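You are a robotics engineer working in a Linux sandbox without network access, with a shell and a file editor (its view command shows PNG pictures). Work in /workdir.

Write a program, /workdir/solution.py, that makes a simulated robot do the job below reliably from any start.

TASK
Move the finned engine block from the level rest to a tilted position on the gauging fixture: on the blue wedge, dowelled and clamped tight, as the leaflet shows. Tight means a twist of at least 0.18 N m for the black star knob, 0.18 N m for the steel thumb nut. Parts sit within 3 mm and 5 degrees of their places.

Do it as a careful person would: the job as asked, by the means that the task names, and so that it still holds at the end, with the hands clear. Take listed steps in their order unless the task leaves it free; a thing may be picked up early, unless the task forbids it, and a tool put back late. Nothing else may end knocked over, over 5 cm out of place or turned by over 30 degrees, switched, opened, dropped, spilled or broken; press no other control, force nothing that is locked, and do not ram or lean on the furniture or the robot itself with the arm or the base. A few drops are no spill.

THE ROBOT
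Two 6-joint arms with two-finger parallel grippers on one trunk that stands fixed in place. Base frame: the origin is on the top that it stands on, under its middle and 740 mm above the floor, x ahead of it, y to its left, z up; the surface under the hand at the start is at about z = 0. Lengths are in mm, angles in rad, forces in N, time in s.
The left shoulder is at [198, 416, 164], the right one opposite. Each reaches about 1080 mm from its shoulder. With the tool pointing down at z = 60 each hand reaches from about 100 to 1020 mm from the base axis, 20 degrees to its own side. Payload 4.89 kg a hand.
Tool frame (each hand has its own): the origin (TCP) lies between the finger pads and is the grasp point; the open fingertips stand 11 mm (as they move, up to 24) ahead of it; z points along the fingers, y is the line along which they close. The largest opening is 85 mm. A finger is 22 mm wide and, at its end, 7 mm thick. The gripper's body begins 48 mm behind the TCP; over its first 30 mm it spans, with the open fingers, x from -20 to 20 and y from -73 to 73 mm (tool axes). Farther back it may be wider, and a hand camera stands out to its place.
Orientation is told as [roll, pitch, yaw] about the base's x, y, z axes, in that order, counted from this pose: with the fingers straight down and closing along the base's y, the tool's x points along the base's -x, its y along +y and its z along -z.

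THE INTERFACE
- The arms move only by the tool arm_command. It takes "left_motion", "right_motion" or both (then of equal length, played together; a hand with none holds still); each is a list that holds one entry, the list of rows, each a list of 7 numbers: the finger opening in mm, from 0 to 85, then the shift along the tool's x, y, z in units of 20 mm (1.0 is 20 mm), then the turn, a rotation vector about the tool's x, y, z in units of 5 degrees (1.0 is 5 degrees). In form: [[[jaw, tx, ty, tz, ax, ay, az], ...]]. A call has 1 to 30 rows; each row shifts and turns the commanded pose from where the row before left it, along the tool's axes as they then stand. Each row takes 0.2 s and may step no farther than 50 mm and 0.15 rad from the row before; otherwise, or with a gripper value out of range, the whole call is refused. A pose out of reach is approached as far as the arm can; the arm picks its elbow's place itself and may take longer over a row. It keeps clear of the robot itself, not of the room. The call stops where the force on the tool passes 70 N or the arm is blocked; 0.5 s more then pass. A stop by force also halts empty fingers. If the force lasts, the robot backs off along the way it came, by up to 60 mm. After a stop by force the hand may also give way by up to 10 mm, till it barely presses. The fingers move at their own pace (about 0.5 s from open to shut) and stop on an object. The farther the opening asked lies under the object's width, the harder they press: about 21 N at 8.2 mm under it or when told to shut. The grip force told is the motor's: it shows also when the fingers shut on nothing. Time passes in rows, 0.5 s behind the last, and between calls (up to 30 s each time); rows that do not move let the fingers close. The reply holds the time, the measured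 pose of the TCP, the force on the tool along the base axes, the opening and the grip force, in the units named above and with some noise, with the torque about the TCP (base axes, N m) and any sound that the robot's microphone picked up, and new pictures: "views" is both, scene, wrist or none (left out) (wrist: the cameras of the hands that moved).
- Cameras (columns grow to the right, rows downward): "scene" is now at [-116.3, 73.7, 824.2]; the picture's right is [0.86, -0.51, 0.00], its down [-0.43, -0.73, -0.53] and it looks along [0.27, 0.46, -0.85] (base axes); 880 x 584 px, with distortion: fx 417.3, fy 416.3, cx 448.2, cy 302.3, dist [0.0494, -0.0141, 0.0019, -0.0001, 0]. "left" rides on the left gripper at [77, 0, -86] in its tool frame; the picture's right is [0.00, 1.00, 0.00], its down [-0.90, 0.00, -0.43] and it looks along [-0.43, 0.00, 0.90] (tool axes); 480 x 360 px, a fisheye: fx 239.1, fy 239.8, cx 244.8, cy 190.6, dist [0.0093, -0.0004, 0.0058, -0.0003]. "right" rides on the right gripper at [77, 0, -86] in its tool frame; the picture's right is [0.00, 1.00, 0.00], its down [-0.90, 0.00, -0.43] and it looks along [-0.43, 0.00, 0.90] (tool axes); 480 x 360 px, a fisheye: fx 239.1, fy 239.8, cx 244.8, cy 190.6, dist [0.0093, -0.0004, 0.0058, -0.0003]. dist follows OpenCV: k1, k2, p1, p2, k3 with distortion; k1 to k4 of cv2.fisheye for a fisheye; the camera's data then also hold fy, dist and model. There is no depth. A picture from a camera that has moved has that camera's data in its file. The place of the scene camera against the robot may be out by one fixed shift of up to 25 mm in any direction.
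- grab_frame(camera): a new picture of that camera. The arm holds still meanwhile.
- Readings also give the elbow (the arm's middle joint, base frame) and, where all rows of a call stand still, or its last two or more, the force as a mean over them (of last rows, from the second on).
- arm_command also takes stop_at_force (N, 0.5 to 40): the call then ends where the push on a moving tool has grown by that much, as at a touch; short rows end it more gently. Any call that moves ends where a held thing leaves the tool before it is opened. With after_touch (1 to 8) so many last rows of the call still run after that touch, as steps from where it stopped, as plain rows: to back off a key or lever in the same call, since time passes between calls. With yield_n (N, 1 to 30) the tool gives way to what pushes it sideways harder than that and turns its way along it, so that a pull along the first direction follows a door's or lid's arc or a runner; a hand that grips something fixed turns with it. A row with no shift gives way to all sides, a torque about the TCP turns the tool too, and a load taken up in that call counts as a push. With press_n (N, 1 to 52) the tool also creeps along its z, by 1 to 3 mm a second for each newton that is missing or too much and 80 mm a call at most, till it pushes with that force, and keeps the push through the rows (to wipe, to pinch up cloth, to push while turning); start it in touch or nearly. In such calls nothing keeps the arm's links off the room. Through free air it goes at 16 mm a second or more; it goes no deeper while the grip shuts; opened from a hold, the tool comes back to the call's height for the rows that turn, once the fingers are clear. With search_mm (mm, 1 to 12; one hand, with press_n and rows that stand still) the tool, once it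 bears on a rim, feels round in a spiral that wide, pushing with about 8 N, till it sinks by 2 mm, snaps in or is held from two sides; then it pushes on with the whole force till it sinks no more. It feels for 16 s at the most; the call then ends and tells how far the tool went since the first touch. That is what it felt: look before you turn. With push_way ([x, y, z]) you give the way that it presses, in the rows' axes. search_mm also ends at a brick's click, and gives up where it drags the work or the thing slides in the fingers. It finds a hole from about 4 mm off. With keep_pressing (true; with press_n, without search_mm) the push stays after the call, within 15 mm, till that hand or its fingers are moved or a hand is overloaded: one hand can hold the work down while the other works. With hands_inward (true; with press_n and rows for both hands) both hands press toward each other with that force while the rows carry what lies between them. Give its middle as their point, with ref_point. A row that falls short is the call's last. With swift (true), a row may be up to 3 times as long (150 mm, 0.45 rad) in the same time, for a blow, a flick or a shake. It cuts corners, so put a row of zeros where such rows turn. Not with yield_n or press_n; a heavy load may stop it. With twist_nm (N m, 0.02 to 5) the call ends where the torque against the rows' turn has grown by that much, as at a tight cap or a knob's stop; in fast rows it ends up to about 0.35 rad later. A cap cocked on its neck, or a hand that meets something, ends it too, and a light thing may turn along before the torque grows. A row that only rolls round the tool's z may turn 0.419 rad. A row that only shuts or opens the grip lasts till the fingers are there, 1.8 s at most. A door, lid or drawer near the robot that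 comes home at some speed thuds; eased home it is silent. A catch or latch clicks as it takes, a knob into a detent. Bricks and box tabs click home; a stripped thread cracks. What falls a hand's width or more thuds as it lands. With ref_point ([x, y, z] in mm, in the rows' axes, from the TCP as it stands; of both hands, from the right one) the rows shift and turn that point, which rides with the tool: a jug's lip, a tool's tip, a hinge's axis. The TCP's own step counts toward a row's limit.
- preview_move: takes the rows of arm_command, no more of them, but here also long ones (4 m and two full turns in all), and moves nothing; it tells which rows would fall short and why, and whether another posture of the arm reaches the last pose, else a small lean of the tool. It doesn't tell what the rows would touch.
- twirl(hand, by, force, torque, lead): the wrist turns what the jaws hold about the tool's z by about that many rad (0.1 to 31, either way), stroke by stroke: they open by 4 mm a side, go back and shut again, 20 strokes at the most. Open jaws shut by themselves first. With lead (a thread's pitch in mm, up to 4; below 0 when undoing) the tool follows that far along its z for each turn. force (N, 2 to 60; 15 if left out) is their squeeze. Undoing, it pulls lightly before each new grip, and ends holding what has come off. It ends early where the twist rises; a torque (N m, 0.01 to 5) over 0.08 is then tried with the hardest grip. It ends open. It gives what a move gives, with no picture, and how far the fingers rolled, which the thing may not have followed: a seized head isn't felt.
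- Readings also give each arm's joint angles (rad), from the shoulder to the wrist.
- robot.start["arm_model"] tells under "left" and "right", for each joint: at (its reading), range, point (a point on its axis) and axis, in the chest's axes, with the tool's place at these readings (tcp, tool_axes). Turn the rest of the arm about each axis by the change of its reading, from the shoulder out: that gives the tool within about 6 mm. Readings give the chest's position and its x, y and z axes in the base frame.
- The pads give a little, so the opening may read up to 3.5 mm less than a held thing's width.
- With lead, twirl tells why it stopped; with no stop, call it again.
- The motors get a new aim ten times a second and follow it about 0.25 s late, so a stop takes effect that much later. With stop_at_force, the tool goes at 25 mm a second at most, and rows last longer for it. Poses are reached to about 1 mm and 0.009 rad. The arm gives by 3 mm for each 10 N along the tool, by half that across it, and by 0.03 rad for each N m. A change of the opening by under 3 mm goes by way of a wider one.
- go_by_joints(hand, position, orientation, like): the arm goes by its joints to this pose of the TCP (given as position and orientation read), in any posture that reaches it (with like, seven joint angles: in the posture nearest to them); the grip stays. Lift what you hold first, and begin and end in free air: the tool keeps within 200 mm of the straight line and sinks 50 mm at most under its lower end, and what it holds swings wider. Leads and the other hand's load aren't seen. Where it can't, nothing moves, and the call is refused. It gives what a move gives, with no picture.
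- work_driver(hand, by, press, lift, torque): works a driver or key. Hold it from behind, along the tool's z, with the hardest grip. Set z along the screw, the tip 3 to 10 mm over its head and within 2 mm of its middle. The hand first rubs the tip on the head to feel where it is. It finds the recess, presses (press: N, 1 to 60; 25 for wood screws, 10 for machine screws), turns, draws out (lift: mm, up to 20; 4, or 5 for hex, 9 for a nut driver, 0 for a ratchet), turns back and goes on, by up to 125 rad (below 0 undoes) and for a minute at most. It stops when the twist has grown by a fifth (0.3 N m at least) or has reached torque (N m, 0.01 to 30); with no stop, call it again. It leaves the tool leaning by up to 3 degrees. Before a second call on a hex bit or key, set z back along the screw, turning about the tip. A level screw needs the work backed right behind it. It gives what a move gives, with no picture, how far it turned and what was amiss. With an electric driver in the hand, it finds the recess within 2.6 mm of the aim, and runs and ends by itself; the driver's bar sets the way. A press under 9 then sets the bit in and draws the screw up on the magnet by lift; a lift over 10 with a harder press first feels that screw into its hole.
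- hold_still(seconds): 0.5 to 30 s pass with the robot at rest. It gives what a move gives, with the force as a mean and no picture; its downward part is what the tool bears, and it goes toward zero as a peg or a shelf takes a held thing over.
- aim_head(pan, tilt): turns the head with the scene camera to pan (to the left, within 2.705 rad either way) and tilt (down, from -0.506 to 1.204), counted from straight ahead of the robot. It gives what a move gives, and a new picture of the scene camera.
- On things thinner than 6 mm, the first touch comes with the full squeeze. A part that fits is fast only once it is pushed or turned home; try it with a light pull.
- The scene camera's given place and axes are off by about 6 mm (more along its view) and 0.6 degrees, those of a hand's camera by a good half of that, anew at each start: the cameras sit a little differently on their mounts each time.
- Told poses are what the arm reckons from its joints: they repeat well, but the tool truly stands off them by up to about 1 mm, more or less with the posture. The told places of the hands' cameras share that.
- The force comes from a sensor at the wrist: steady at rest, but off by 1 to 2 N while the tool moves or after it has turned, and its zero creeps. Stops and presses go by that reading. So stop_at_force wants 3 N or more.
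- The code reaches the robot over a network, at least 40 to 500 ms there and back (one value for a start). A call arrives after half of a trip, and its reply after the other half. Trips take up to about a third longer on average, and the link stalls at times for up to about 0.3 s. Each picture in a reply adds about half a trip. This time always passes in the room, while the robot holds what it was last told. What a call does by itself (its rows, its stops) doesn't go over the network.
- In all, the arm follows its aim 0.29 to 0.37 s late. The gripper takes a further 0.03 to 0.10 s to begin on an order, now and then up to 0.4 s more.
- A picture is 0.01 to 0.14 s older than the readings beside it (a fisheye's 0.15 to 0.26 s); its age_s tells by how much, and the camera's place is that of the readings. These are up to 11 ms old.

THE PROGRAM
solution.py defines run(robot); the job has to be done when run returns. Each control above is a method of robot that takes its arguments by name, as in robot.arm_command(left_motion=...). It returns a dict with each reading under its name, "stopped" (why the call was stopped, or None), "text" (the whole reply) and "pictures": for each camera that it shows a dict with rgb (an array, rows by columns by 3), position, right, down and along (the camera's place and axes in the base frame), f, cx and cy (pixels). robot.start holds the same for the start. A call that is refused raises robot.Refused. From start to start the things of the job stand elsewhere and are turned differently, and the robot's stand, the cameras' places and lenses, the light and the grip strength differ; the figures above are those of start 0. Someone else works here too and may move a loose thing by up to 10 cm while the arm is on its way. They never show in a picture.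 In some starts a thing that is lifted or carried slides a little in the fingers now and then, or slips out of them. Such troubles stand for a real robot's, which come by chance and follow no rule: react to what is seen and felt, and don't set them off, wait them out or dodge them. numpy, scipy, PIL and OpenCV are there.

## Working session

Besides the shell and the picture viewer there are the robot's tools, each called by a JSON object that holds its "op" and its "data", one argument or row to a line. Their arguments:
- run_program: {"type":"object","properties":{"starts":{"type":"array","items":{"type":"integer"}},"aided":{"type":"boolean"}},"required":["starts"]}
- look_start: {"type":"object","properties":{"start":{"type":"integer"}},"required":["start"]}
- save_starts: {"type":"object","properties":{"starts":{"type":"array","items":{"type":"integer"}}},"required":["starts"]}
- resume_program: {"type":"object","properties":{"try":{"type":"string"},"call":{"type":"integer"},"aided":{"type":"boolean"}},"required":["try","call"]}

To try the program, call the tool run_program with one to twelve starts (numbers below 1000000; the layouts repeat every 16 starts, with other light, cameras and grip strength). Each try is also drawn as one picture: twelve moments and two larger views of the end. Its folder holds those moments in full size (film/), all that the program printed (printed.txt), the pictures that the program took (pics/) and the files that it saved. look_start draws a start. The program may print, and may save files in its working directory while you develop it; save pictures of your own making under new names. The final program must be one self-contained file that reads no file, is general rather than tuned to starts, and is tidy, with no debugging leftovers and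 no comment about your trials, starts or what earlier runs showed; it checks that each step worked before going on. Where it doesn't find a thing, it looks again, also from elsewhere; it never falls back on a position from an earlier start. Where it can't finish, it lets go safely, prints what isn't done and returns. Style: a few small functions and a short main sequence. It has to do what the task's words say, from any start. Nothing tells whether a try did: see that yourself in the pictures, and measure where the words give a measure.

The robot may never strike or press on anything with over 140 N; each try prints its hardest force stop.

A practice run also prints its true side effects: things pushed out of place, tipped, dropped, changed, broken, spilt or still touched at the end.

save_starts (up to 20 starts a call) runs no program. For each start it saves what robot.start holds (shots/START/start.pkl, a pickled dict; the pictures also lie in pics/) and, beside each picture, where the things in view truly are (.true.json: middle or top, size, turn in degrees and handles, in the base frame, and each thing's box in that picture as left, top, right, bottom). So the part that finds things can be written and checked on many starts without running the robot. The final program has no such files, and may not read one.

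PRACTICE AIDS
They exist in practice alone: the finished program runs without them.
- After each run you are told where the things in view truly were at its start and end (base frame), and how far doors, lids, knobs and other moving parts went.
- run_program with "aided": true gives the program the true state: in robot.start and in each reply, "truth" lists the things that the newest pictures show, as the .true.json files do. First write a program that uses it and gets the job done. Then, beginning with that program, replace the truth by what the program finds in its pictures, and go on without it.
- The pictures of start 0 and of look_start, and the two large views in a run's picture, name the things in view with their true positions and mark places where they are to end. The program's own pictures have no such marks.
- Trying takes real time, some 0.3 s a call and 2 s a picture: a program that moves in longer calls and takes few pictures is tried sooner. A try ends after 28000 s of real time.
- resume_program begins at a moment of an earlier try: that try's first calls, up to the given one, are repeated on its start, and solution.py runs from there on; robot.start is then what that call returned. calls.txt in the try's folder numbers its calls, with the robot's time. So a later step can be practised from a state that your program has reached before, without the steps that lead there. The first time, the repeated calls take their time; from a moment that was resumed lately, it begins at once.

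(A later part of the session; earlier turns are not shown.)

```bash
cd /workdir; ls; ls tries 2>/dev/null | tail -20; cat exp/lg.sh; exp/lg.sh 047_start118 "" | grep -n -i "TROUBLE\|blocked"
```

```text
__pycache__
build.sh
crops.py
exp
geo.py
lib.py
mont.py
off.py
pics
runs
shots
solution.py
src
start0
summ.py
vis.py
#!/bin/bash
# lg.sh run_start [from-regex] [n]  -> compact log
grep -v '^  stroke\|^  fixtu' runs/$1/log.txt | sed -e 's/stopped in row/STOP/; s/ (left hand)//; s/the force on the tool changed.*//; s/; the commanded.*//; s/  */ /g; s/\[ /[/g; s/ r[0-9]* F/ F/' | awk -v pat="$2" -v n="${3:-1000}" 'pat==""||$0~pat{on=1} on&&k++<n' | cut -c1-170
94:TROUBLE the fingers missed the thumb nut c162 t332 F[0.4 0.4 0.7] jaw 45.2 
116:TROUBLE the left hand was stopped on its way: STOP 8: the held thing left the tool
147:TROUBLE the thumb nut did not come along: STOP 4: the arm was blocked (upper arm on something outside)
148: hold [0.55 0.44 0.23 0.29 0.45 0.2 0.27] [-0.03 0.03 0.01 -0. -0.02 0.2 ] c279 t567 F[0. 0.2 -0.5] jaw 29.6 STOP 4: the arm was blocked (upper arm on something outside);
170:TROUBLE the left hand was stopped on its way: STOP 3: the arm was blocked (upper arm on something outside)
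173:TROUBLE the left hand was stopped on its way: STOP 5: the arm was blocked (upper arm on something outside)
244:TROUBLE the left hand was stopped on its way: STOP 13: the held thing left the tool
277:TROUBLE the dowel has slipped out of the fingers c580 t1177 F[0.6 -0.3 -0.3] jaw 0.0 
386:TROUBLE the star knob did not come along: STOP 7: the held thing left the tool
```

```bash
cd /workdir; cat src/b_arm.py
```

```text
# ---------------------------------------------------------------- the arm's geometry

SHOULDER = np.array([60.0, 420.0, 164.0])
UPPER_ARM, FOREARM, WRIST_SIDE, WRIST_AHEAD, WRIST_TO_TCP = 425.0, 392.2, 133.8, 100.0, 242.1
JOINT_LOW = np.array([-2.6, -0.85, 0.38, 0.0, 0.35, -2.95])
JOINT_HIGH = np.array([2.0, 1.5, 2.74, 4.0, 2.8, 2.95])
FOLDED = np.array([-0.55, 1.3, 0.75, np.pi / 2])
PARKED = np.r_[1, FOLDED, 0]
MIRROR = np.diag([1.0, -1.0, 1.0, 1.0])
HEAD_POLE = (np.array([[-60.0, 0, 0]]), np.array([[-60.0, 0, 900]]), 52)
HAND_HULL = np.array([[0, y, -7, 28] for y in (-42, 0, 42)] + [[0, y, -50, 24] for y in (-66, -22, 22, 66)]
                     + [[74, 0, -107, 36], [37, 0, -107, 36], [-35, 0, -97, 30]]
                     + [[0, 0, -91, 65], [0, 0, -142, 65]], float)


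def dot(a, b):
    return (a * b).sum(-1, keepdims=True)


def arm_plane(swing):
    """The level unit vectors along the arm and toward the side that its links are set off to."""
    ahead = np.concatenate([np.cos(swing), -np.sin(swing), 0 * swing], -1)
    return ahead, np.cross(ahead, UP)


def joints_for(tcp):
    """The left arm's six joint angles for an array of poses; nan where out of reach."""
    x, z = tcp[..., :3, 0], tcp[..., :3, 2]
    wrist = tcp[..., :3, 3] - WRIST_TO_TCP * z - SHOULDER
    with np.errstate(invalid="ignore"):
        offset = np.arcsin(WRIST_SIDE / norm(wrist[..., :2], axis=-1, keepdims=True))
        swing = -np.arctan2(wrist[..., 1:2], wrist[..., :1]) - offset
        ahead, side = arm_plane(swing)
        pitch = np.arctan2(-dot(z, ahead), -z[..., 2:])
        link = np.cos(pitch) * ahead - np.sin(pitch) * UP
        out, high = dot(wrist - WRIST_AHEAD * link, ahead), dot(wrist - WRIST_AHEAD * link, UP)
        elbow = np.arccos((out ** 2 + high ** 2 - UPPER_ARM ** 2 - FOREARM ** 2) / (2 * UPPER_ARM * FOREARM))
        lift = np.arctan2(out, high) - np.arctan2(FOREARM * np.sin(elbow), UPPER_ARM + FOREARM * np.cos(elbow))
        roll = np.arctan2(dot(np.cross(link, x), z), -dot(link, x))
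        return np.concatenate([swing, lift, elbow, lift + elbow - pitch, np.arccos(dot(z, side)), roll], -1)


def skeleton(joints):
    """The TCP poses for an array of joint angles, with the sideways axis, the elbow and the first wrist joint."""
    swing, lift, bend, tip, tilt, roll = np.split(joints, 6, -1)
    ahead, side = arm_plane(swing)
    elbow = SHOULDER + UPPER_ARM * (np.sin(lift) * ahead + np.cos(lift) * UP)
    wrist = elbow + FOREARM * (np.sin(lift + bend) * ahead + np.cos(lift + bend) * UP)
    link = np.cos(lift + bend - tip) * ahead - np.sin(lift + bend - tip) * UP
    z = np.sin(tilt) * np.cross(link, side) + np.cos(tilt) * side
    x = np.sin(roll) * np.cross(z, link) - np.cos(roll) * link
    tcp = np.tile(EYE, (len(joints), 1, 1))
    place = wrist + WRIST_SIDE * side + WRIST_AHEAD * link + WRIST_TO_TCP * z
    tcp[:, :3] = np.stack([x, np.cross(z, x), z, place], -1)
    return tcp, side, elbow, wrist


def fingertip(opening):
    """How far the fingertips stand ahead of the TCP."""
    return np.sqrt(57.15 ** 2 - (opening / 2 - 4.9) ** 2) - 32.5


def hand_balls(opening):
    """Balls (x, y, z, radius) that fill the gripper and its camera."""
    tip, half = fingertip(opening), opening / 2
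    finger = [[x, half + 3.5, tip - back, 3.6] for x in (-7.8, 0, 7.8) for back in (3.3, 10, 17, 24, 31)]
    finger += [[x, half + 8, tip - back, 5] for x in (-5, 5) for back in (10, 19, 28)]
    for x in (-9, 9):
        finger += [[x, half + 10, tip - 44, 11], [x, half + 22, tip - 45, 9], [x, half + 23, tip - 57, 12],
                   [x, half / 2 + 41, tip / 2 - 60, 12], [x, half / 3 + 51, -65, 9], [0, 30, -75, 22]]
    body = [[0, 0, -68, 20], [0, 0, -105, 40], [0, 0, -140, 42], [0, 0, -190, 45], [0, 0, -242, 58],
            [80, 0, -96, 24], [50, 0, -112, 18], [-38, 0, -96, 15]]
    box = [[-48, y, z, 6] for y in (-11, 0, 11) for z in (-84, -93, -102, -111)]
    return np.vstack([finger, np.array(finger) * [1, -1, 1, 1], body, box])


def carried(tcp, balls):
    """Balls given in the tool's frame, at each of an array of poses."""
    return np.dstack([put(tcp, balls[:, :3]), np.tile(balls[:, 3], (len(tcp), 1))])


def strung(start, end, radius, count):
    """Balls along a link, at each of an array of poses."""
    centres = np.linspace(start, end, count, axis=1)
    return np.dstack([centres, np.full(centres.shape[:2], radius)])


def links(joints):
    """The arm's links as (start, end, radius), from its foot to its hand, for an array of joint angles."""
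    tcp, side, elbow, wrist = skeleton(joints)
    shoulder, hand = SHOULDER + 0 * side, put(tcp, np.array([[0, 0, -WRIST_TO_TCP], [20, 0, -50]]))
    return [(shoulder * [1, 1, 0], shoulder + 17 * UP, 75), (shoulder, shoulder + 158 * side, 60),
            (shoulder + 138 * side, elbow + 138 * side, 52), (elbow, wrist, 50),
            (wrist, wrist + WRIST_SIDE * side, 58), (hand[:, 0], hand[:, 1], 85)]


SWINGS = np.linspace(JOINT_HIGH[0], JOINT_LOW[0], 116)
HOUSING = strung(*links(np.outer(SWINGS, np.eye(6)[0]))[1], 9)


def link_gap(balls, obstacles):
    """The least distance of the balls from the links, at each pose."""
    gaps = []
    for start, end, radius in obstacles:
        along, away = (end - start)[:, None], balls[..., :3] - start[:, None]
        nearest = along * np.clip(dot(away, along) / dot(along, along), 0, 1)
        gaps.append((norm(away - nearest, axis=-1) - balls[..., 3] - radius).min(1))
    return np.min(gaps, 0)


def gaps_at(points, things):
    """How far each point is from the nearest of the things, told up to 100."""
    gaps = [shape.distance(put(inv(pose), points), 100) for shape, pose in things]
    return np.min([np.full(len(points), 100.0), *gaps], 0)


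def room_gap(balls, things):
    """The least distance of the balls from the things, at each pose, told up to 25."""
    gaps = gaps_at(balls[..., :3].reshape(-1, 3), things).reshape(balls.shape[:2]) - balls[..., 3]
    return gaps.min(1, initial=25)


def joint_path(stations):
    """Poses, half a row apart, along straight lines in joint space through the stations."""
    path = []
    for start, end in zip(stations, stations[1:]):
        coarse = skeleton(np.linspace(start, end, 9))[0]
        steps = np.array([numbers(inv(a) @ b) for a, b in zip(coarse, coarse[1:])])
        count = int(8 * max(norm(steps[:, :3], axis=1).max() / 35, norm(steps[:, 3:], axis=1).max() / 7.5)) + 1
        path.append(skeleton(np.linspace(start, end, 2 * count + 1)[1:])[0])
    return np.concatenate(path)


def detours(start, goal):
    """Lists of joint angles to go by way of, from the most direct to the most roundabout."""
    yield []
    raised = [[frame(z=max(0, z - end[2, 3])) @ end for end in (start, goal)] for z in (80, 130, 180, 240, 320)]
    for ends in raised:
        aways = [(end[:3, 3] - SHOULDER) * [1, 1, 0] for end in ends]
        outward = [shifted(end, unit(away) * np.clip(450 - norm(away), 0, 90)) for end, away in zip(ends, aways)]
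        high, far = joints_for(np.array(ends)), joints_for(np.array(outward))
        yield from (high, far, [high[0], *far, high[1]])
    for high in joints_for(np.array(raised)):
        yield [high[0], *(np.r_[end[0], FOLDED, end[5]] for end in high), high[1]]


# ---------------------------------------------------------------- moving

class Hand:
    """One of the robot's arms, with its latest readings. The right one is reckoned as the left one's mirror image."""

    def __init__(self, robot, side):
        self.robot, self.side, self.jaw, self.other = robot, side, 85.0, None
        self.flip = EYE if side == "left" else MIRROR
        self.read(robot.start)

    def read(self, reply):
        self.reply, self.stopped = reply, reply.get("stopped")
        self.tcp = frame(*reply[self.side + "_position"])
        self.tcp[:3, :3] = Rotation.from_euler("xyz", reply[self.side + "_orientation"]).as_matrix() @ DOWN[:3, :3]
        self.opening = reply[self.side + "_opening"]

    def joints(self):
        return np.delete(self.reply[self.side + "_joint angles"], 2)

    def mirrored(self, poses):
        return self.flip @ poses @ self.flip

    def balls(self):
        """Balls that fill the arm as it stands, from its foot to its forearm."""
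        return np.vstack([strung(*link, 8)[0] for link in links(self.joints()[None])[:4]]) * np.diag(self.flip)

    def housing_gap(self, poses, things):
        """The room that the shoulder's housing has while the arm swings round to each of an array of poses."""
        gaps = np.minimum.accumulate(room_gap(HOUSING * np.diag(self.flip), things))
        return np.interp(-joints_for(self.mirrored(poses))[:, 0], -SWINGS, gaps)

    def leeway(self, poses, opening, things, load=None):
        """The room to spare at each of an array of poses; negative where a pose can't be taken."""
        joints = joints_for(self.mirrored(poses))
        good = ((joints > JOINT_LOW) & (joints < JOINT_HIGH)).all(1)
        result = np.full(len(poses), -99.0)
        if not good.any():
            return result
        own, tcp, flip = links(joints[good]), poses[good], np.diag(self.flip)
        hand, hull = carried(tcp, hand_balls(opening)), carried(tcp, HAND_HULL)
        if load is not None:
            hand, hull = (np.hstack([balls, carried(tcp, load)]) for balls in (hand, hull))
        arm = np.hstack([strung(*link, count) for link, count in zip(own[2:5], (8, 7, 3))]) * flip
        other = [(a * [1, -1, 1], b * [1, -1, 1], radius) for a, b, radius in links(self.other.joints()[None])]
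        result[good] = np.min([link_gap(np.hstack([hull * flip, strung(*own[4][:2], 66, 3)[:, :2]]), own[:3]) - 10,
                               link_gap(np.hstack([hull, arm]) * flip, [*other, HEAD_POLE]) - 10,
                               room_gap(hand, things), room_gap(arm, things) - 4,
                               5 * self.housing_gap(tcp, things) - 10,
                               np.where((hand[..., 2] - hand[..., 3]).min(1) > 0.9, 25, -1)], 0)
        return result

    def route(self, goal, opening, things, load=None):
        """A way to the pose that keeps well clear, else one no tighter than its ends; None if there is none."""
        ends, ways = np.array([self.tcp, goal]), []
        given = np.maximum(self.leeway(ends, opening, things, load) - 2, (-30, -6))
        first, last = joints_for(self.mirrored(ends))
        for detour in detours(*self.mirrored(ends)):
            stations = np.array([first, *detour, last])
            if np.isfinite(stations).all():
                path = self.mirrored(joint_path(stations))
                room = self.leeway(path, opening, things, load)
                wanted = (given + 0.15 * norm(path[:, None, :3, 3] - ends[:, :3, 3], axis=2)).min(1).clip(max=15)
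                if (room > wanted).all():
                    return path[1::2]
                if (room > wanted.clip(max=max(given.min(), -6))).all():
                    ways.append(((wanted - room).max(), path[1::2]))
        return min(ways, key=lambda way: way[0])[1] if ways else None

    def play(self, poses, jaws=None, start=None, **options):
        """Go through the poses, one row each; tells whether nothing stopped the hand."""
        steps = [numbers(inv(a) @ b) for a, b in zip([self.tcp if start is None else start, *poses], poses)]
        rows = [[float(jaw), *(step[:3] / 20).tolist(), *(step[3:] / 5).tolist()]
                for jaw, step in zip(jaws or [self.jaw] * len(steps), steps)]
        for first in range(0, len(rows), 30):
            try:
                self.read(self.robot.arm_command(**{self.side + "_motion": [rows[first:first + 30]]}, **options))
            except self.robot.Refused as refusal:
                raise Trouble(f"a move was refused: {refusal}") from None
            if self.stopped:
                return False
        return True

    def slide(self, goal, mm=20, degrees=6, **options):
        return self.play(line(self.tcp, goal, mm, degrees), **options)

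    def press(self, up, force, **options):
        """Push against `up` for a moment."""
        self.play([self.tcp] * 3, press_n=force, push_way=(-up @ self.tcp[:3, :3]).tolist(), **options)

    def twist(self, seat):
        """The torque (N m) that the tool meets about the seat's z."""
        lever = (self.tcp - seat)[:3, 3] / 1000
        return (self.reply[self.side + "_moment"] + np.cross(lever, self.reply[self.side + "_ft_force"])) @ seat[:3, 2]

    def holds(self):
        return self.jaw == 0 and self.opening > 3

    def fold(self):
        """Fold the arm up from a free place; this also brings an elbow that hangs down to the top."""
        for _ in range(4):
            if abs(self.joints() - PARKED).max() < 0.1:
                return
            self.play(self.mirrored(joint_path([self.joints(), PARKED]))[1::2])
        raise Trouble(f"the {self.side} arm does not fold up")

    def set_jaw(self, opening):
        self.jaw = float(np.clip(opening, 0, 85))
        self.play([self.tcp])

    def snap(self):
        return self.robot.grab_frame(camera=self.side)["pictures"][self.side]
```

```bash
cd /workdir; exp/lg.sh 047_start118 "" | sed -n 112,185p; ls runs/047_start118 | head -30
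```

```text
 shut [0.12 1.01 0.01 -0.11 -0.09 -0.31] c203 t416 F[0.6 0.6 0.1] jaw 29.9 
 hold [0.6 0.68 0.52 0.46 0.68 0.46 0.43] [0.37 0.19 2.71 -0.02 0.02 0.57] c205 t418 F[-0.6 0.2 -0.7] jaw 29.9 
 travel left 36 [242.8 392.75 86.44 11.55 28.41 -43.4 ]
 astray [-24.53 -3.63 34.26 0. -0.11 -0. ] [-0.94 0.57 1.05 1.19 1.27 0.58] left joints allow a turn about the tool's z of: [3.491, -2.443] heard: thud STOP 8: the held t
TROUBLE the left hand was stopped on its way: STOP 8: the held thing left the tool
 travel left 17 [210. 880. 310. -5.45 24.6 -24.6 ]
 travel left 7 [420. 900. 310. -2.18 9.84 -24.94]
 travel left 8 [470. 670. 310. -2.18 9.84 -24.94]
 travel left 6 [280. 690. 310. -5.45 24.6 -24.6 ]
 travel left 8 [400. 450. 310. -2.18 9.84 -24.94]
 travel left 7 [400. 250. 310. -2.18 9.84 -24.94]
 travel left 7 [300. 70. 310. -5.45 24.6 -24.6 ]
 travel left 6 [450. -50. 310. -2.18 9.84 -24.94]
 travel left 7 [340. -250. 310. -5.45 24.6 -24.6 ]
 sought thumb nut ['0.80 (539,759)']
 found thumb nut 0.80 (0.08) 4 [540. 759.2 9. -180. 180. ]
 travel left 54 [539.96 775.81 87.23 -10.47 -7.33 -69.73]
 travel left 35 [539.96 775.81 87.23 -10.47 7.33 69.73]
inspect thumb nut 0.74 [541.2 759.4 9. -177.7 180. ] seat [-358.96 305.94 -5.89 -129.81 124.66 0.04] c245 t503 F[2.2 -0.4 1.6] jaw 85.3 
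grip thumb nut rest90 w29 take -3.8 leave 10.4 lean 140 8
 travel left 24 [551. 803.21 64.59 -35.66 -28.53 -97.98]
take thumb nut 0.63 [-0.71 -0.45 0.04 0. 0. -0. ] c250 t514 F[8.4 -8. -0.1] jaw 45.2 
 shut [-0.51 0.62 -0.29 -0.15 -0.11 -0.04] c253 t521 F[0. 0.9 0.8] jaw 29.1 
 hold [0.76 0.61 0.18 0.19 0.27 0. 0.08] [-0.06 0.14 -0.09 -0.01 0.01 -0.45] c255 t523 F[0.5 0.2 -1.2] jaw 29.1 
 travel left 21 [319.93 902.2 61.59 38.64 39.31 -83.94]
 hold [0.49 0.41 0.25 0.24 0.41 0.24 0.29] [0.08 0.03 0. -0. 0.03 -0.87] c259 t532 F[-1. -1.2 -1.2] jaw 29.1 
 over [-23.7 0.06 0.22 -0.09 0.05 0.06] c261 t535 F[0.3 0.1 -0.5] jaw 29.1 
 touch 1.5 [-1.57 0.46 0.27 0.42 -0.4 -0.28] c262 t537 F[1.1 -0.5 0.5] jaw 29.1 STOP 8: 
 travel left 14 [320.34 920.46 95.62 0. 0. -50. ]
 travel left 14 [320.34 920.46 95.62 0. 0. 50. ]
inspect thumb nut 0.60 [318.5 921.4 14.1 -90.4 90. ] seat [-511.98 83.21 -9.89 -126.91 0.74 126.91] c271 t552 F[-3.7 7.1 0.6] jaw 85.3 
grip thumb nut rest49 w29 take -4.2 leave 11.9 lean 70 6
 travel left 6 [318.85 949.49 76.26 -15.57 15.76 88.32]
take thumb nut 0.56 [0. 0.29 0.11 0.03 -0. -0. ] c274 t558 F[-6.6 8.8 -0.8] jaw 45.2 
 shut [-0.61 -0.13 0.49 0.05 0.4 0.17] c277 t564 F[-0.4 0.4 0. ] jaw 29.6 
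TROUBLE the thumb nut did not come along: STOP 4: the arm was blocked (upper arm on something outside)
 hold [0.55 0.44 0.23 0.29 0.45 0.2 0.27] [-0.03 0.03 0.01 -0. -0.02 0.2 ] c279 t567 F[0. 0.2 -0.5] jaw 29.6 STOP 4: the arm was blocked (upper arm on something outside);
 travel left 6 [320.02 919.06 66.19 16.08 -16.24 89.11]
 hold [0.66 0.54 0.36 0.41 0.39 0.34 0.04] [-0.01 0.05 -0.01 -0.01 -0.01 0.17] c281 t572 F[2.9 -1. 2.6] jaw 29.9 
 over [-18.22 0.44 15.31 0.01 -0.23 -0.33] c283 t574 F[1. 0.8 0. ] jaw 29.9 
 touch -0.8 [0.54 0.54 -0.61 -0.21 -0.23 0.01] c284 t577 F[-0.5 -0.5 1. ] jaw 29.9 STOP 9: 
 travel left 17 [190. 930. 310. 0. 25. 0.]
 travel left 7 [400. 950. 310. 0. 10. 0.]
 travel left 8 [450. 720. 310. 0. 10. 0.]
 travel left 6 [260. 740. 310. 0. 25. 0.]
 travel left 9 [380. 500. 310. 0. 10. 0.]
 travel left 6 [380. 300. 310. 0. 10. 0.]
 travel left 7 [280. 120. 310. 0. 25. 0.]
 travel left 6 [430. 0. 310. 0. 10. 0.]
 travel left 7 [320. -200. 310. 0. 25. 0.]
 travel left 55 [323.11 918.43 92.74 0. 0. -50. ]
 travel left 14 [323.11 918.43 92.74 0. 0. 50. ]
 unsure 0.57 [323.6 918.8 12.7 78.6 49. ]
 sought thumb nut ['0.59 (321,912)']
inspect thumb nut 0.59 [323.3 918.8 12.6 75.8 49. ] seat [-511.79 86.47 -17.27 -69.17 8.6 151.78] c321 t646 F[0.6 -1.7 -2.4] jaw 85.3 
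grip thumb nut seat w29 take 8.9 leave 9.4 lean 20 4
 travel left 27 [326.26 956.2 76.25 -20.82 -29.15 -113.91]
 astray [-1.88 2.47 0.92 2.8 3.08 27.3 ] [-1.36 0.61 1.43 1.58 1.51 2.39] left joints allow a turn about the tool's z of: [5.411, -0.524] the left upper arm leant on some
TROUBLE the left hand was stopped on its way: STOP 3: the arm was blocked (upper arm on something outside)
 travel left 26 [210. 980. 310. 5.45 24.6 24.6 ]
 astray [50.96 -24.33 29.81 -5.01 6.18 -46.97] [-1.32 0.56 1.31 1.47 1.55 2.1 ] left joints allow a turn about the tool's z of: [5.061, -0.873] the left upper arm leant o
TROUBLE the left hand was stopped on its way: STOP 5: the arm was blocked (upper arm on something outside)
 travel left 30 [210. 880. 310. -5.45 24.6 -24.6 ]
 travel left 7 [420. 900. 310. -2.18 9.84 -24.94]
 travel left 8 [470. 670. 310. -2.18 9.84 -24.94]
 travel left 6 [280. 690. 310. -5.45 24.6 -24.6 ]
 travel left 8 [400. 450. 310. -2.18 9.84 -24.94]
 travel left 7 [400. 250. 310. -2.18 9.84 -24.94]
 travel left 7 [300. 70. 310. -5.45 24.6 -24.6 ]
 travel left 6 [450. -50. 310. -2.18 9.84 -24.94]
 travel left 7 [340. -250. 310. -5.45 24.6 -24.6 ]
 travel left 57 [323.24 918.53 92.78 0. 0. -50. ]
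 travel left 14 [323.24 918.53 92.78 0. 0. 50. ]
 unsure 0.60 [323.2 918.9 12.7 74.7 49. ]
calls.txt
film
film.png
log.txt
pics
printed.txt
record.pkl
solution.py
v001_stock_fixture.jpg
v002_stock_fixture.jpg
v003_stock_fixture.jpg
v004_stock_fixture.jpg
v005_stock_fixture.jpg
v006_stock_fixture.jpg
v007_stock_fixture.jpg
v008_stock_fixture.jpg
v009_stock_fixture.jpg
v010_inspect_dowel.jpg
v011_inspect_dowel.jpg
v012_take_dowel.jpg
v013_hold_dowel.jpg
v014_hold_dowel.jpg
v015_inspect_disc.jpg
v016_inspect_disc.jpg
v017_take_disc.jpg
v018_hold_disc.jpg
v019_hold_disc.jpg
v020_inspect_knob.jpg
v021_inspect_knob.jpg
v022_take_knob.jpg
```

```bash
cd /workdir; cat src/f_bench.py
```

```text
# ---------------------------------------------------------------- what is known of the bench

LOOKOUTS = [(190, 930), (400, 950), (450, 720), (260, 740), (380, 500), (380, 300), (280, 120), (430, 0), (320, -200)]
# What lies farther than WORKPLACE from the fixture's level rest is taken to belong to other work, and is left alone.
LEVEL_REST, WORKPLACE = np.array([[-105.0, 0, 0]]), 620


class Bench:
    """The two hands, the job's parts in the leaflet's order, and what else stands about."""

    def __init__(self, robot):
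        self.left, self.right = Hand(robot, "left"), Hand(robot, "right")
        self.left.other, self.right.other = self.right, self.left
        self.fixture, self.leaflet = Part(FIXTURE, fitted=True), Part(LEAFLET, fitted=True)
        wedge = Part(WEDGE, self.fixture, frame(z=PLATE_TOP))
        self.job = [wedge, Part(NUT, self.fixture, frame(STUD_X, 0, PLATE_TOP + 8)),
                    *(Part(DOWEL, wedge, FACE @ frame(x, 0, -12)) for x in (-DOWEL_X, DOWEL_X)),
                    Part(BLOCK, wedge, FACE @ frame(DOWEL_LEAN)),
                    Part(DISC, wedge, FACE @ frame(z=73)), Part(KNOB, wedge, FACE @ frame(z=88))]
        self.parts = [self.fixture, self.leaflet, Part(RED_WEDGE), Part(HOLDER), *self.job]
        self.heights, self.relief, self.tint = CEILING, Relief(CEILING), None
        self.surveys, self.doubted, self.tried, self.drop = 0, [], [], None

    def things(self, *without):
        """The (shape, pose) of all that stands about, the unknown things first."""
        standing = [part for part in self.parts if part.pose is not None and part.held is None and part not in without]
        return [(self.relief, EYE), *((part.kind.shape, part.pose) for part in standing)]

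    def seat(self, part):
        return part.pose if part.support is None else self.seat(part.support) @ part.seat

    def on_seat(self, part):
        """The poses that a part may have if it has got onto its seat."""
        return [self.seat(part) @ frame(z=z) for z in {0, part.kind.thread}]

    def before(self, part):
        """The parts that go on before this one."""
        return self.job[:self.job.index(part)]

    def unsettle(self, part):
        """A dowel may come along when the block is lifted off it, so it then has to be looked at again."""
        if part.kind is BLOCK and self.left.holds():
            block = [(BLOCK.shape, self.left.tcp @ part.held)]
            for dowel in (other for other in self.job if other.kind is DOWEL and other.fitted):
                dowel.fitted = room_gap(DOWEL.shape.balls(dowel.pose)[None], block)[0] > 8

    def in_reach(self, part, points):
        """Which points the arm can swing round to once the parts that go on before this one are on."""
        things = [(other.kind.shape, self.seat(other)) for other in self.before(part)]
        return self.left.housing_gap(np.array([frame(*point + 60 * UP) @ DOWN for point in points]), things) > 4

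    def best_way(self, poses, scores, opening, load=None):
        """The index of the best of the poses to which the left hand finds a way; None if there is none."""
        for best in np.argsort(-scores)[:12]:
            if np.isfinite(scores[best]) and self.left.route(poses[best], opening, self.things(), load) is not None:
                return best

    def travel(self, hand, goal, load=None):
        """Go there in short legs, as the hand drifts over long ones."""
        path = hand.route(goal, hand.opening, self.things(), load)
        log("  travel", hand.side, None if path is None else len(path), numbers(goal @ DOWN))  #D
        if path is None:
            raise Trouble(f"the {hand.side} hand finds no free way")
        for leg in np.split(path, range(len(path) - 5, 1, -12)[::-1]):
            if not hand.play([*leg, leg[-1]]) or norm((hand.tcp - leg[-1])[:3, 3]) > 10:
                log("  astray", numbers(inv(leg[-1]) @ hand.tcp), hand.joints(), said(hand))  #D
                raise Trouble(f"the {hand.side} hand was stopped on its way: {hand.stopped}")

    def park(self, hand):
        self.travel(hand, hand.mirrored(skeleton(PARKED[None])[0][0]))

    def view(self):
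        hand = self.left
        return View(hand.snap(), hand.tcp, hand.opening, np.vstack([hand.balls(), self.right.balls()]))

    def views_from(self, choices):
        """One picture for each choice of (poses, costs), from the cheapest pose that has room."""
        hand, views = self.left, []
        for poses, costs in choices:
            room = np.minimum(*(hand.leeway(poses, opening, self.things()) for opening in (hand.opening, 85)))
            best = self.best_way(poses, np.where(room > 6, np.minimum(room, 15) - costs, -np.inf), hand.opening)
            if best is not None:
                self.travel(hand, poses[best])
                if hand.jaw < 85:
                    hand.set_jaw(85)
                views.append(self.view())
        if not views:
            raise Trouble("the hand finds no place to look from")
        return views

    def look(self, point, distance, yaws, *without):
        """Pictures of a point, one from about each yaw, with little in the line of sight."""
        slants = [(0, EYE)] + [(degrees / 4, tilt) for degrees in (12, 24, 36, 48) for tilt in tilts(degrees)]
        ways = [(cost + abs(turn) / 10 + back / 10, frame(*point) @ tilt @ frame(z=distance + back, rz=turn))
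                for cost, tilt in slants for turn in (0, -20, 20, -45, 45) for back in (0, 60)]
        costs, poses = map(np.array, zip(*ways))
        choices = []
        for tools in (poses @ frame(rz=yaw) @ DOWN for yaw in yaws):
            eyes = (tools @ View.mount)[:, :3, 3]
            blocked = sum(hidden(eyes, spot, self.things(*without)) for spot in point + ring(9, 3, corners=6))
            choices.append((tools, costs + 3 * blocked))
        return self.views_from(choices)

    def sweep(self):
        """Pictures of the whole bench from above, from other places each time."""
        change = (0, 1, -1)[self.surveys % 3]
        self.surveys += 1
        tool = frame(rz=25 * change) @ DOWN
        lookouts = [frame(x + 20 * abs(change), y + 50 * change, 310, ry=25 if x < 330 else 10) @ tool
                    for x, y in LOOKOUTS[::1 if self.left.tcp[1, 3] > 400 else -1]]
        shifts = np.array([frame(x) for x in (0, 60, 120, 180)])
        return self.views_from((shifts @ pose, shifts[:, 0, 3] / 10) for pose in lookouts)

    def find_fixture(self, views):
        """Find the fixture, and by its known shape the camera's true place on the hand."""
        View.mount, self.tint = views[0].told_mount, commonest_tint(views)
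        clues = [Clues(view, self.tint) for view in views]
        heights = carve(clues)
        outline = find_oblong(heights > 0, heights == 0, 406, 126)
        pose, share = find_large(FIXTURE, outline, views, clues, calibrate=True)
        if share > 0.45:
            self.relief = Relief(walled(carve(clues)))
            views = views + self.look(put(pose, np.array([[60, 0, PLATE_TOP]]))[0], 130, (-135, -45, 45, 135))
            pose, share = fit(FIXTURE.shape, pose, views, (5, 5, 0.5, 0.1, 0.1, 1),
                              reaches=(12, 8, 6, 4, 3, 2, 1.5, 1.5), calibrate=True)
        log("fixture %.2f" % share, numbers(pose), "mount", numbers(inv(views[0].told_mount) @ View.mount), len(views))  #D
        if share < 0.5:
            raise Trouble("the fixture is not found")
        self.fixture.pose = pose

    def floors(self):
        """What loose parts may lie on, besides the bench."""
        return [part for part in (self.fixture, self.job[0]) if part.fitted]

    def clues(self, views, *without):
        """What the pictures show besides the things whose places are known."""
        clues = [Clues(view, self.tint) for view in views]
        for clue in clues:
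            for floor in self.floors():
                clue.see_through(floor.kind.shape, floor.pose)
            for thing in self.things(*self.floors(), *without)[1:]:
                clue.strike_out(*thing)
        return clues

    def ground(self):
        """The cells, raised where they lie on the fixture or on the foot of the wedge."""
        ground = CELLS.copy()
        for level, part in product((PLATE_TOP, PAD_TOP), self.floors()):
            points = put(inv(part.pose), CELLS.reshape(-1, 3) + (level - 2) * UP)
            ground[part.kind.shape.distance(points, 1).reshape(CEILING.shape) == 0, 2] = level
        return ground

    def unlikely(self, points):
        """How unlikely a part is at each point: far from its fall, inside a floor, or where it was sought in vain."""
        far = 0 if self.drop is None else norm((points - self.drop)[:, :2], axis=1) - 100
        buried = sum(floor.kind.shape.distance(put(inv(floor.pose), points), 9) < 3.5 for floor in self.floors())
        doubted = sum(norm(points - other, axis=1) < 25 for other in self.doubted)
        return np.clip(far / 2000, 0, 0.2) + 0.5 * buried + 0.12 * doubted

    def weigh(self, part, clues, guesses, leaning=()):
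        """The largest share of the part's edges that shows near the guesses, its pose then, and the guesses."""
        near = [clue.view for clue in steepest(clues, guesses[0][:3, 3])] if guesses else []
        pose, share = part.kind.settle(guesses, leaning, near, self.things(part)) if near else (None, 0)
        return share, pose, guesses

    def seek(self, part, clues, allowed, may_lean):
        """Search the allowed cells for a part; tells of the best place what `weigh` does."""
        places = find_part(part.kind, clues, self.ground(), allowed, self.unlikely, may_lean)
        found = [self.weigh(part, clues, *guesses) for guesses in places]
        found = [(share - self.unlikely(centre(part.kind.shape, pose)[None])[0], pose, guesses)
                 for share, pose, guesses in found if share]
        log("   sought", part.kind.name, ["%.2f (%d,%d)" % (one[0], *one[1][:2, 3]) for one in found])  #D
        return max(found, key=lambda one: one[0], default=(0, None, []))

    def map_the_rest(self):
        """Keep as things of unknown shape only what is not a known one."""
        self.heights = np.where(footprints(self.things()[1:], 32) & (self.heights < WALL), 0, self.heights)
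        self.relief = Relief(cv2.morphologyEx(self.heights, cv2.MORPH_OPEN, np.ones((3, 3))))

    def take_stock(self, views):
        """Find the things that are not yet fitted: where they were, else anywhere, the plainest first."""
        show("stock", views, FIXTURE, self.fixture.pose, state=[(p.pose, p.guesses, p.fitted) for p in self.parts], tint=self.tint, drop=self.drop, doubted=self.doubted)  #D
        clues = [Clues(view, self.tint) for view in views]
        self.heights = heights = walled(carve(clues))
        tall = (heights > 60) & (norm(CELLS - self.fixture.pose[:3, 3], axis=2) < 480) & (heights < WALL)
        pose, share = find_large(LEAFLET, find_oblong(tall, heights == 0, 200, 426), views, clues)
        self.leaflet.pose = pose if share > 0.5 else None
        loose = sorted((part for part in self.parts if not part.fitted), key=lambda part: PLAINEST.index(part.kind))
        earlier = [self.weigh(part, clues, part.guesses, [part.pose][:part.pose is not None]) for part in loose]
        for part, (share, pose, _) in zip(loose, earlier):
            part.pose = pose if share > 0.6 else None
        clues = self.clues(views)
        allowed = small_places(clues, self.ground()) & (np.roll(heights, -6, 0) < WALL) & (heights < WALL)
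        allowed &= norm(CELLS - put(self.fixture.pose, LEVEL_REST), axis=2) < WORKPLACE
        for part, before in zip(loose, earlier):
            if part.pose is None:
                anew = self.seek(part, clues, allowed, part.kind.core > 20)
                share, part.pose, part.guesses = max(before, anew, key=lambda one: one[0])
                log("  found", part.kind.name, "%.2f (%.2f)" % (share, before[0]), len(part.guesses), None if part.pose is None else told(part.kind, part.pose))  #D
                if share < 0.2:
                    part.pose = None
                for clue in clues if share > 0.3 else ():
                    clue.strike_out(part.kind.shape, part.pose)
        self.map_the_rest()

    def survey(self):
        views = self.sweep()
        if self.fixture.pose is None:
            self.find_fixture(views)
        self.take_stock(views)

    def measure(self, part, views):
        """The share of the part's edges that near pictures show, and its pose; search round if it isn't plain."""
        pose, share = part.kind.settle(part.guesses, [part.pose], views, self.things(part))
        if share < 0.6:
            log("  unsure %.2f" % share, told(part.kind, pose))  #D
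            near = norm((CELLS - centre(part.kind.shape, part.pose))[..., :2], axis=2) < 140
            other, there, guesses = self.seek(part, self.clues(views, part), near, True)
            if other > share and (other > max(share + 0.05, 0.5) or norm((there - pose)[:3, 3]) < 10):
                share, pose, part.guesses = other, there, guesses
        return share, pose

    def inspect(self, part):
        """Measure a part from two sides, where it was last seen or else at its seat."""
        kind = part.kind
        if part.pose is None:
            part.pose, part.guesses = self.seat(part), self.on_seat(part)
        for _ in range(3):
            point = centre(kind.shape, part.pose)
            views = self.look(point, 130 if kind.core > 20 else 80, (-50, 50), part)
            before = dict(guesses=part.guesses, last=part.pose, things=self.things(part), state=[(p.pose, p.guesses, p.fitted) for p in self.parts], tint=self.tint, drop=self.drop, doubted=self.doubted)  #D
            share, pose = self.measure(part, views)
            show("inspect", views, kind, pose, **before)  #D
            log("inspect", kind.name, "%.2f" % share, told(kind, pose), "seat", numbers(inv(self.seat(part)) @ pose), now(self.left))  #D
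            if share < 0.35:
                break
            part.pose = pose
            if norm(centre(kind.shape, pose) - point) < 25:
                return self.map_the_rest()
        self.doubted.append(point)
        part.pose, part.guesses = None, self.on_seat(part)
        raise Trouble(f"the {kind.name} is not where it was expected")
```

```bash
cd /workdir; grep -n "leant\|blocked" runs/047_start118/log.txt | cut -c1-600; grep -n "leant\|blocked" runs/047_start118/calls.txt | cut -c1-400; sed -n 275,282p runs/047_start118/calls.txt | cut -c1-250; grep -l "leant\|blocked" runs/*/log.txt
```

```text
148:TROUBLE the thumb nut did not come along: stopped in row 4 (left hand): the arm was blocked (upper arm on something outside); the commanded pose is now the measured one c278 t567 r867 F[ 0.   0.2 -0.5] jaw 29.6 stopped in row 4 (left hand): the arm was blocked (upper arm on something outside); the co  
149:  hold [0.55 0.44 0.23 0.29 0.45 0.2  0.27] [-0.03  0.03  0.01 -0.   -0.02  0.2 ] c279 t567 r872 F[ 0.   0.2 -0.5] jaw 29.6 stopped in row 4 (left hand): the arm was blocked (upper arm on something outside); the co 
170:  astray [-1.88  2.47  0.92  2.8   3.08 27.3 ] [-1.36  0.61  1.43  1.58  1.51  2.39] left joints allow a turn about the tool's z of: [5.411, -0.524] the left upper arm leant on something, up to 72 N hardest press of base, trunk or arm so far: 292 N stops so far: 2 stopped in row 3 (left hand): the arm was blocked (upper arm on something outside); the commanded pose is now the measur
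171:TROUBLE the left hand was stopped on its way: stopped in row 3 (left hand): the arm was blocked (upper arm on something outside); the commanded pose is now the measured one c325 t659 r983 F[-2.7  0.8 -3.7] jaw 45.2 stopped in row 3 (left hand): the arm was blocked (upper arm on something outside); the co  
173:  astray [ 50.96 -24.33  29.81  -5.01   6.18 -46.97] [-1.32  0.56  1.31  1.47  1.55  2.1 ] left joints allow a turn about the tool's z of: [5.061, -0.873] the left upper arm leant on something, up to 295 N hardest press of base, trunk or arm so far: 294 N stops so far: 3 stopped in row 5 (left hand): the arm was blocked (upper arm on something outside); the commanded pose is now the measu
174:TROUBLE the left hand was stopped on its way: stopped in row 5 (left hand): the arm was blocked (upper arm on something outside); the commanded pose is now the measured one c327 t666 r989 F[-0.6  0.8  0.7] jaw 45.2 stopped in row 5 (left hand): the arm was blocked (upper arm on something outside); the co  
275 561.0 s arm_command
276 562.1 s arm_command
277 564.1 s arm_command
278 567.3 s arm_command
279 568.8 s grab_frame
280 571.5 s arm_command
281 571.7 s grab_frame
282 573.3 s arm_command
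runs/047_start118/log.txt
```

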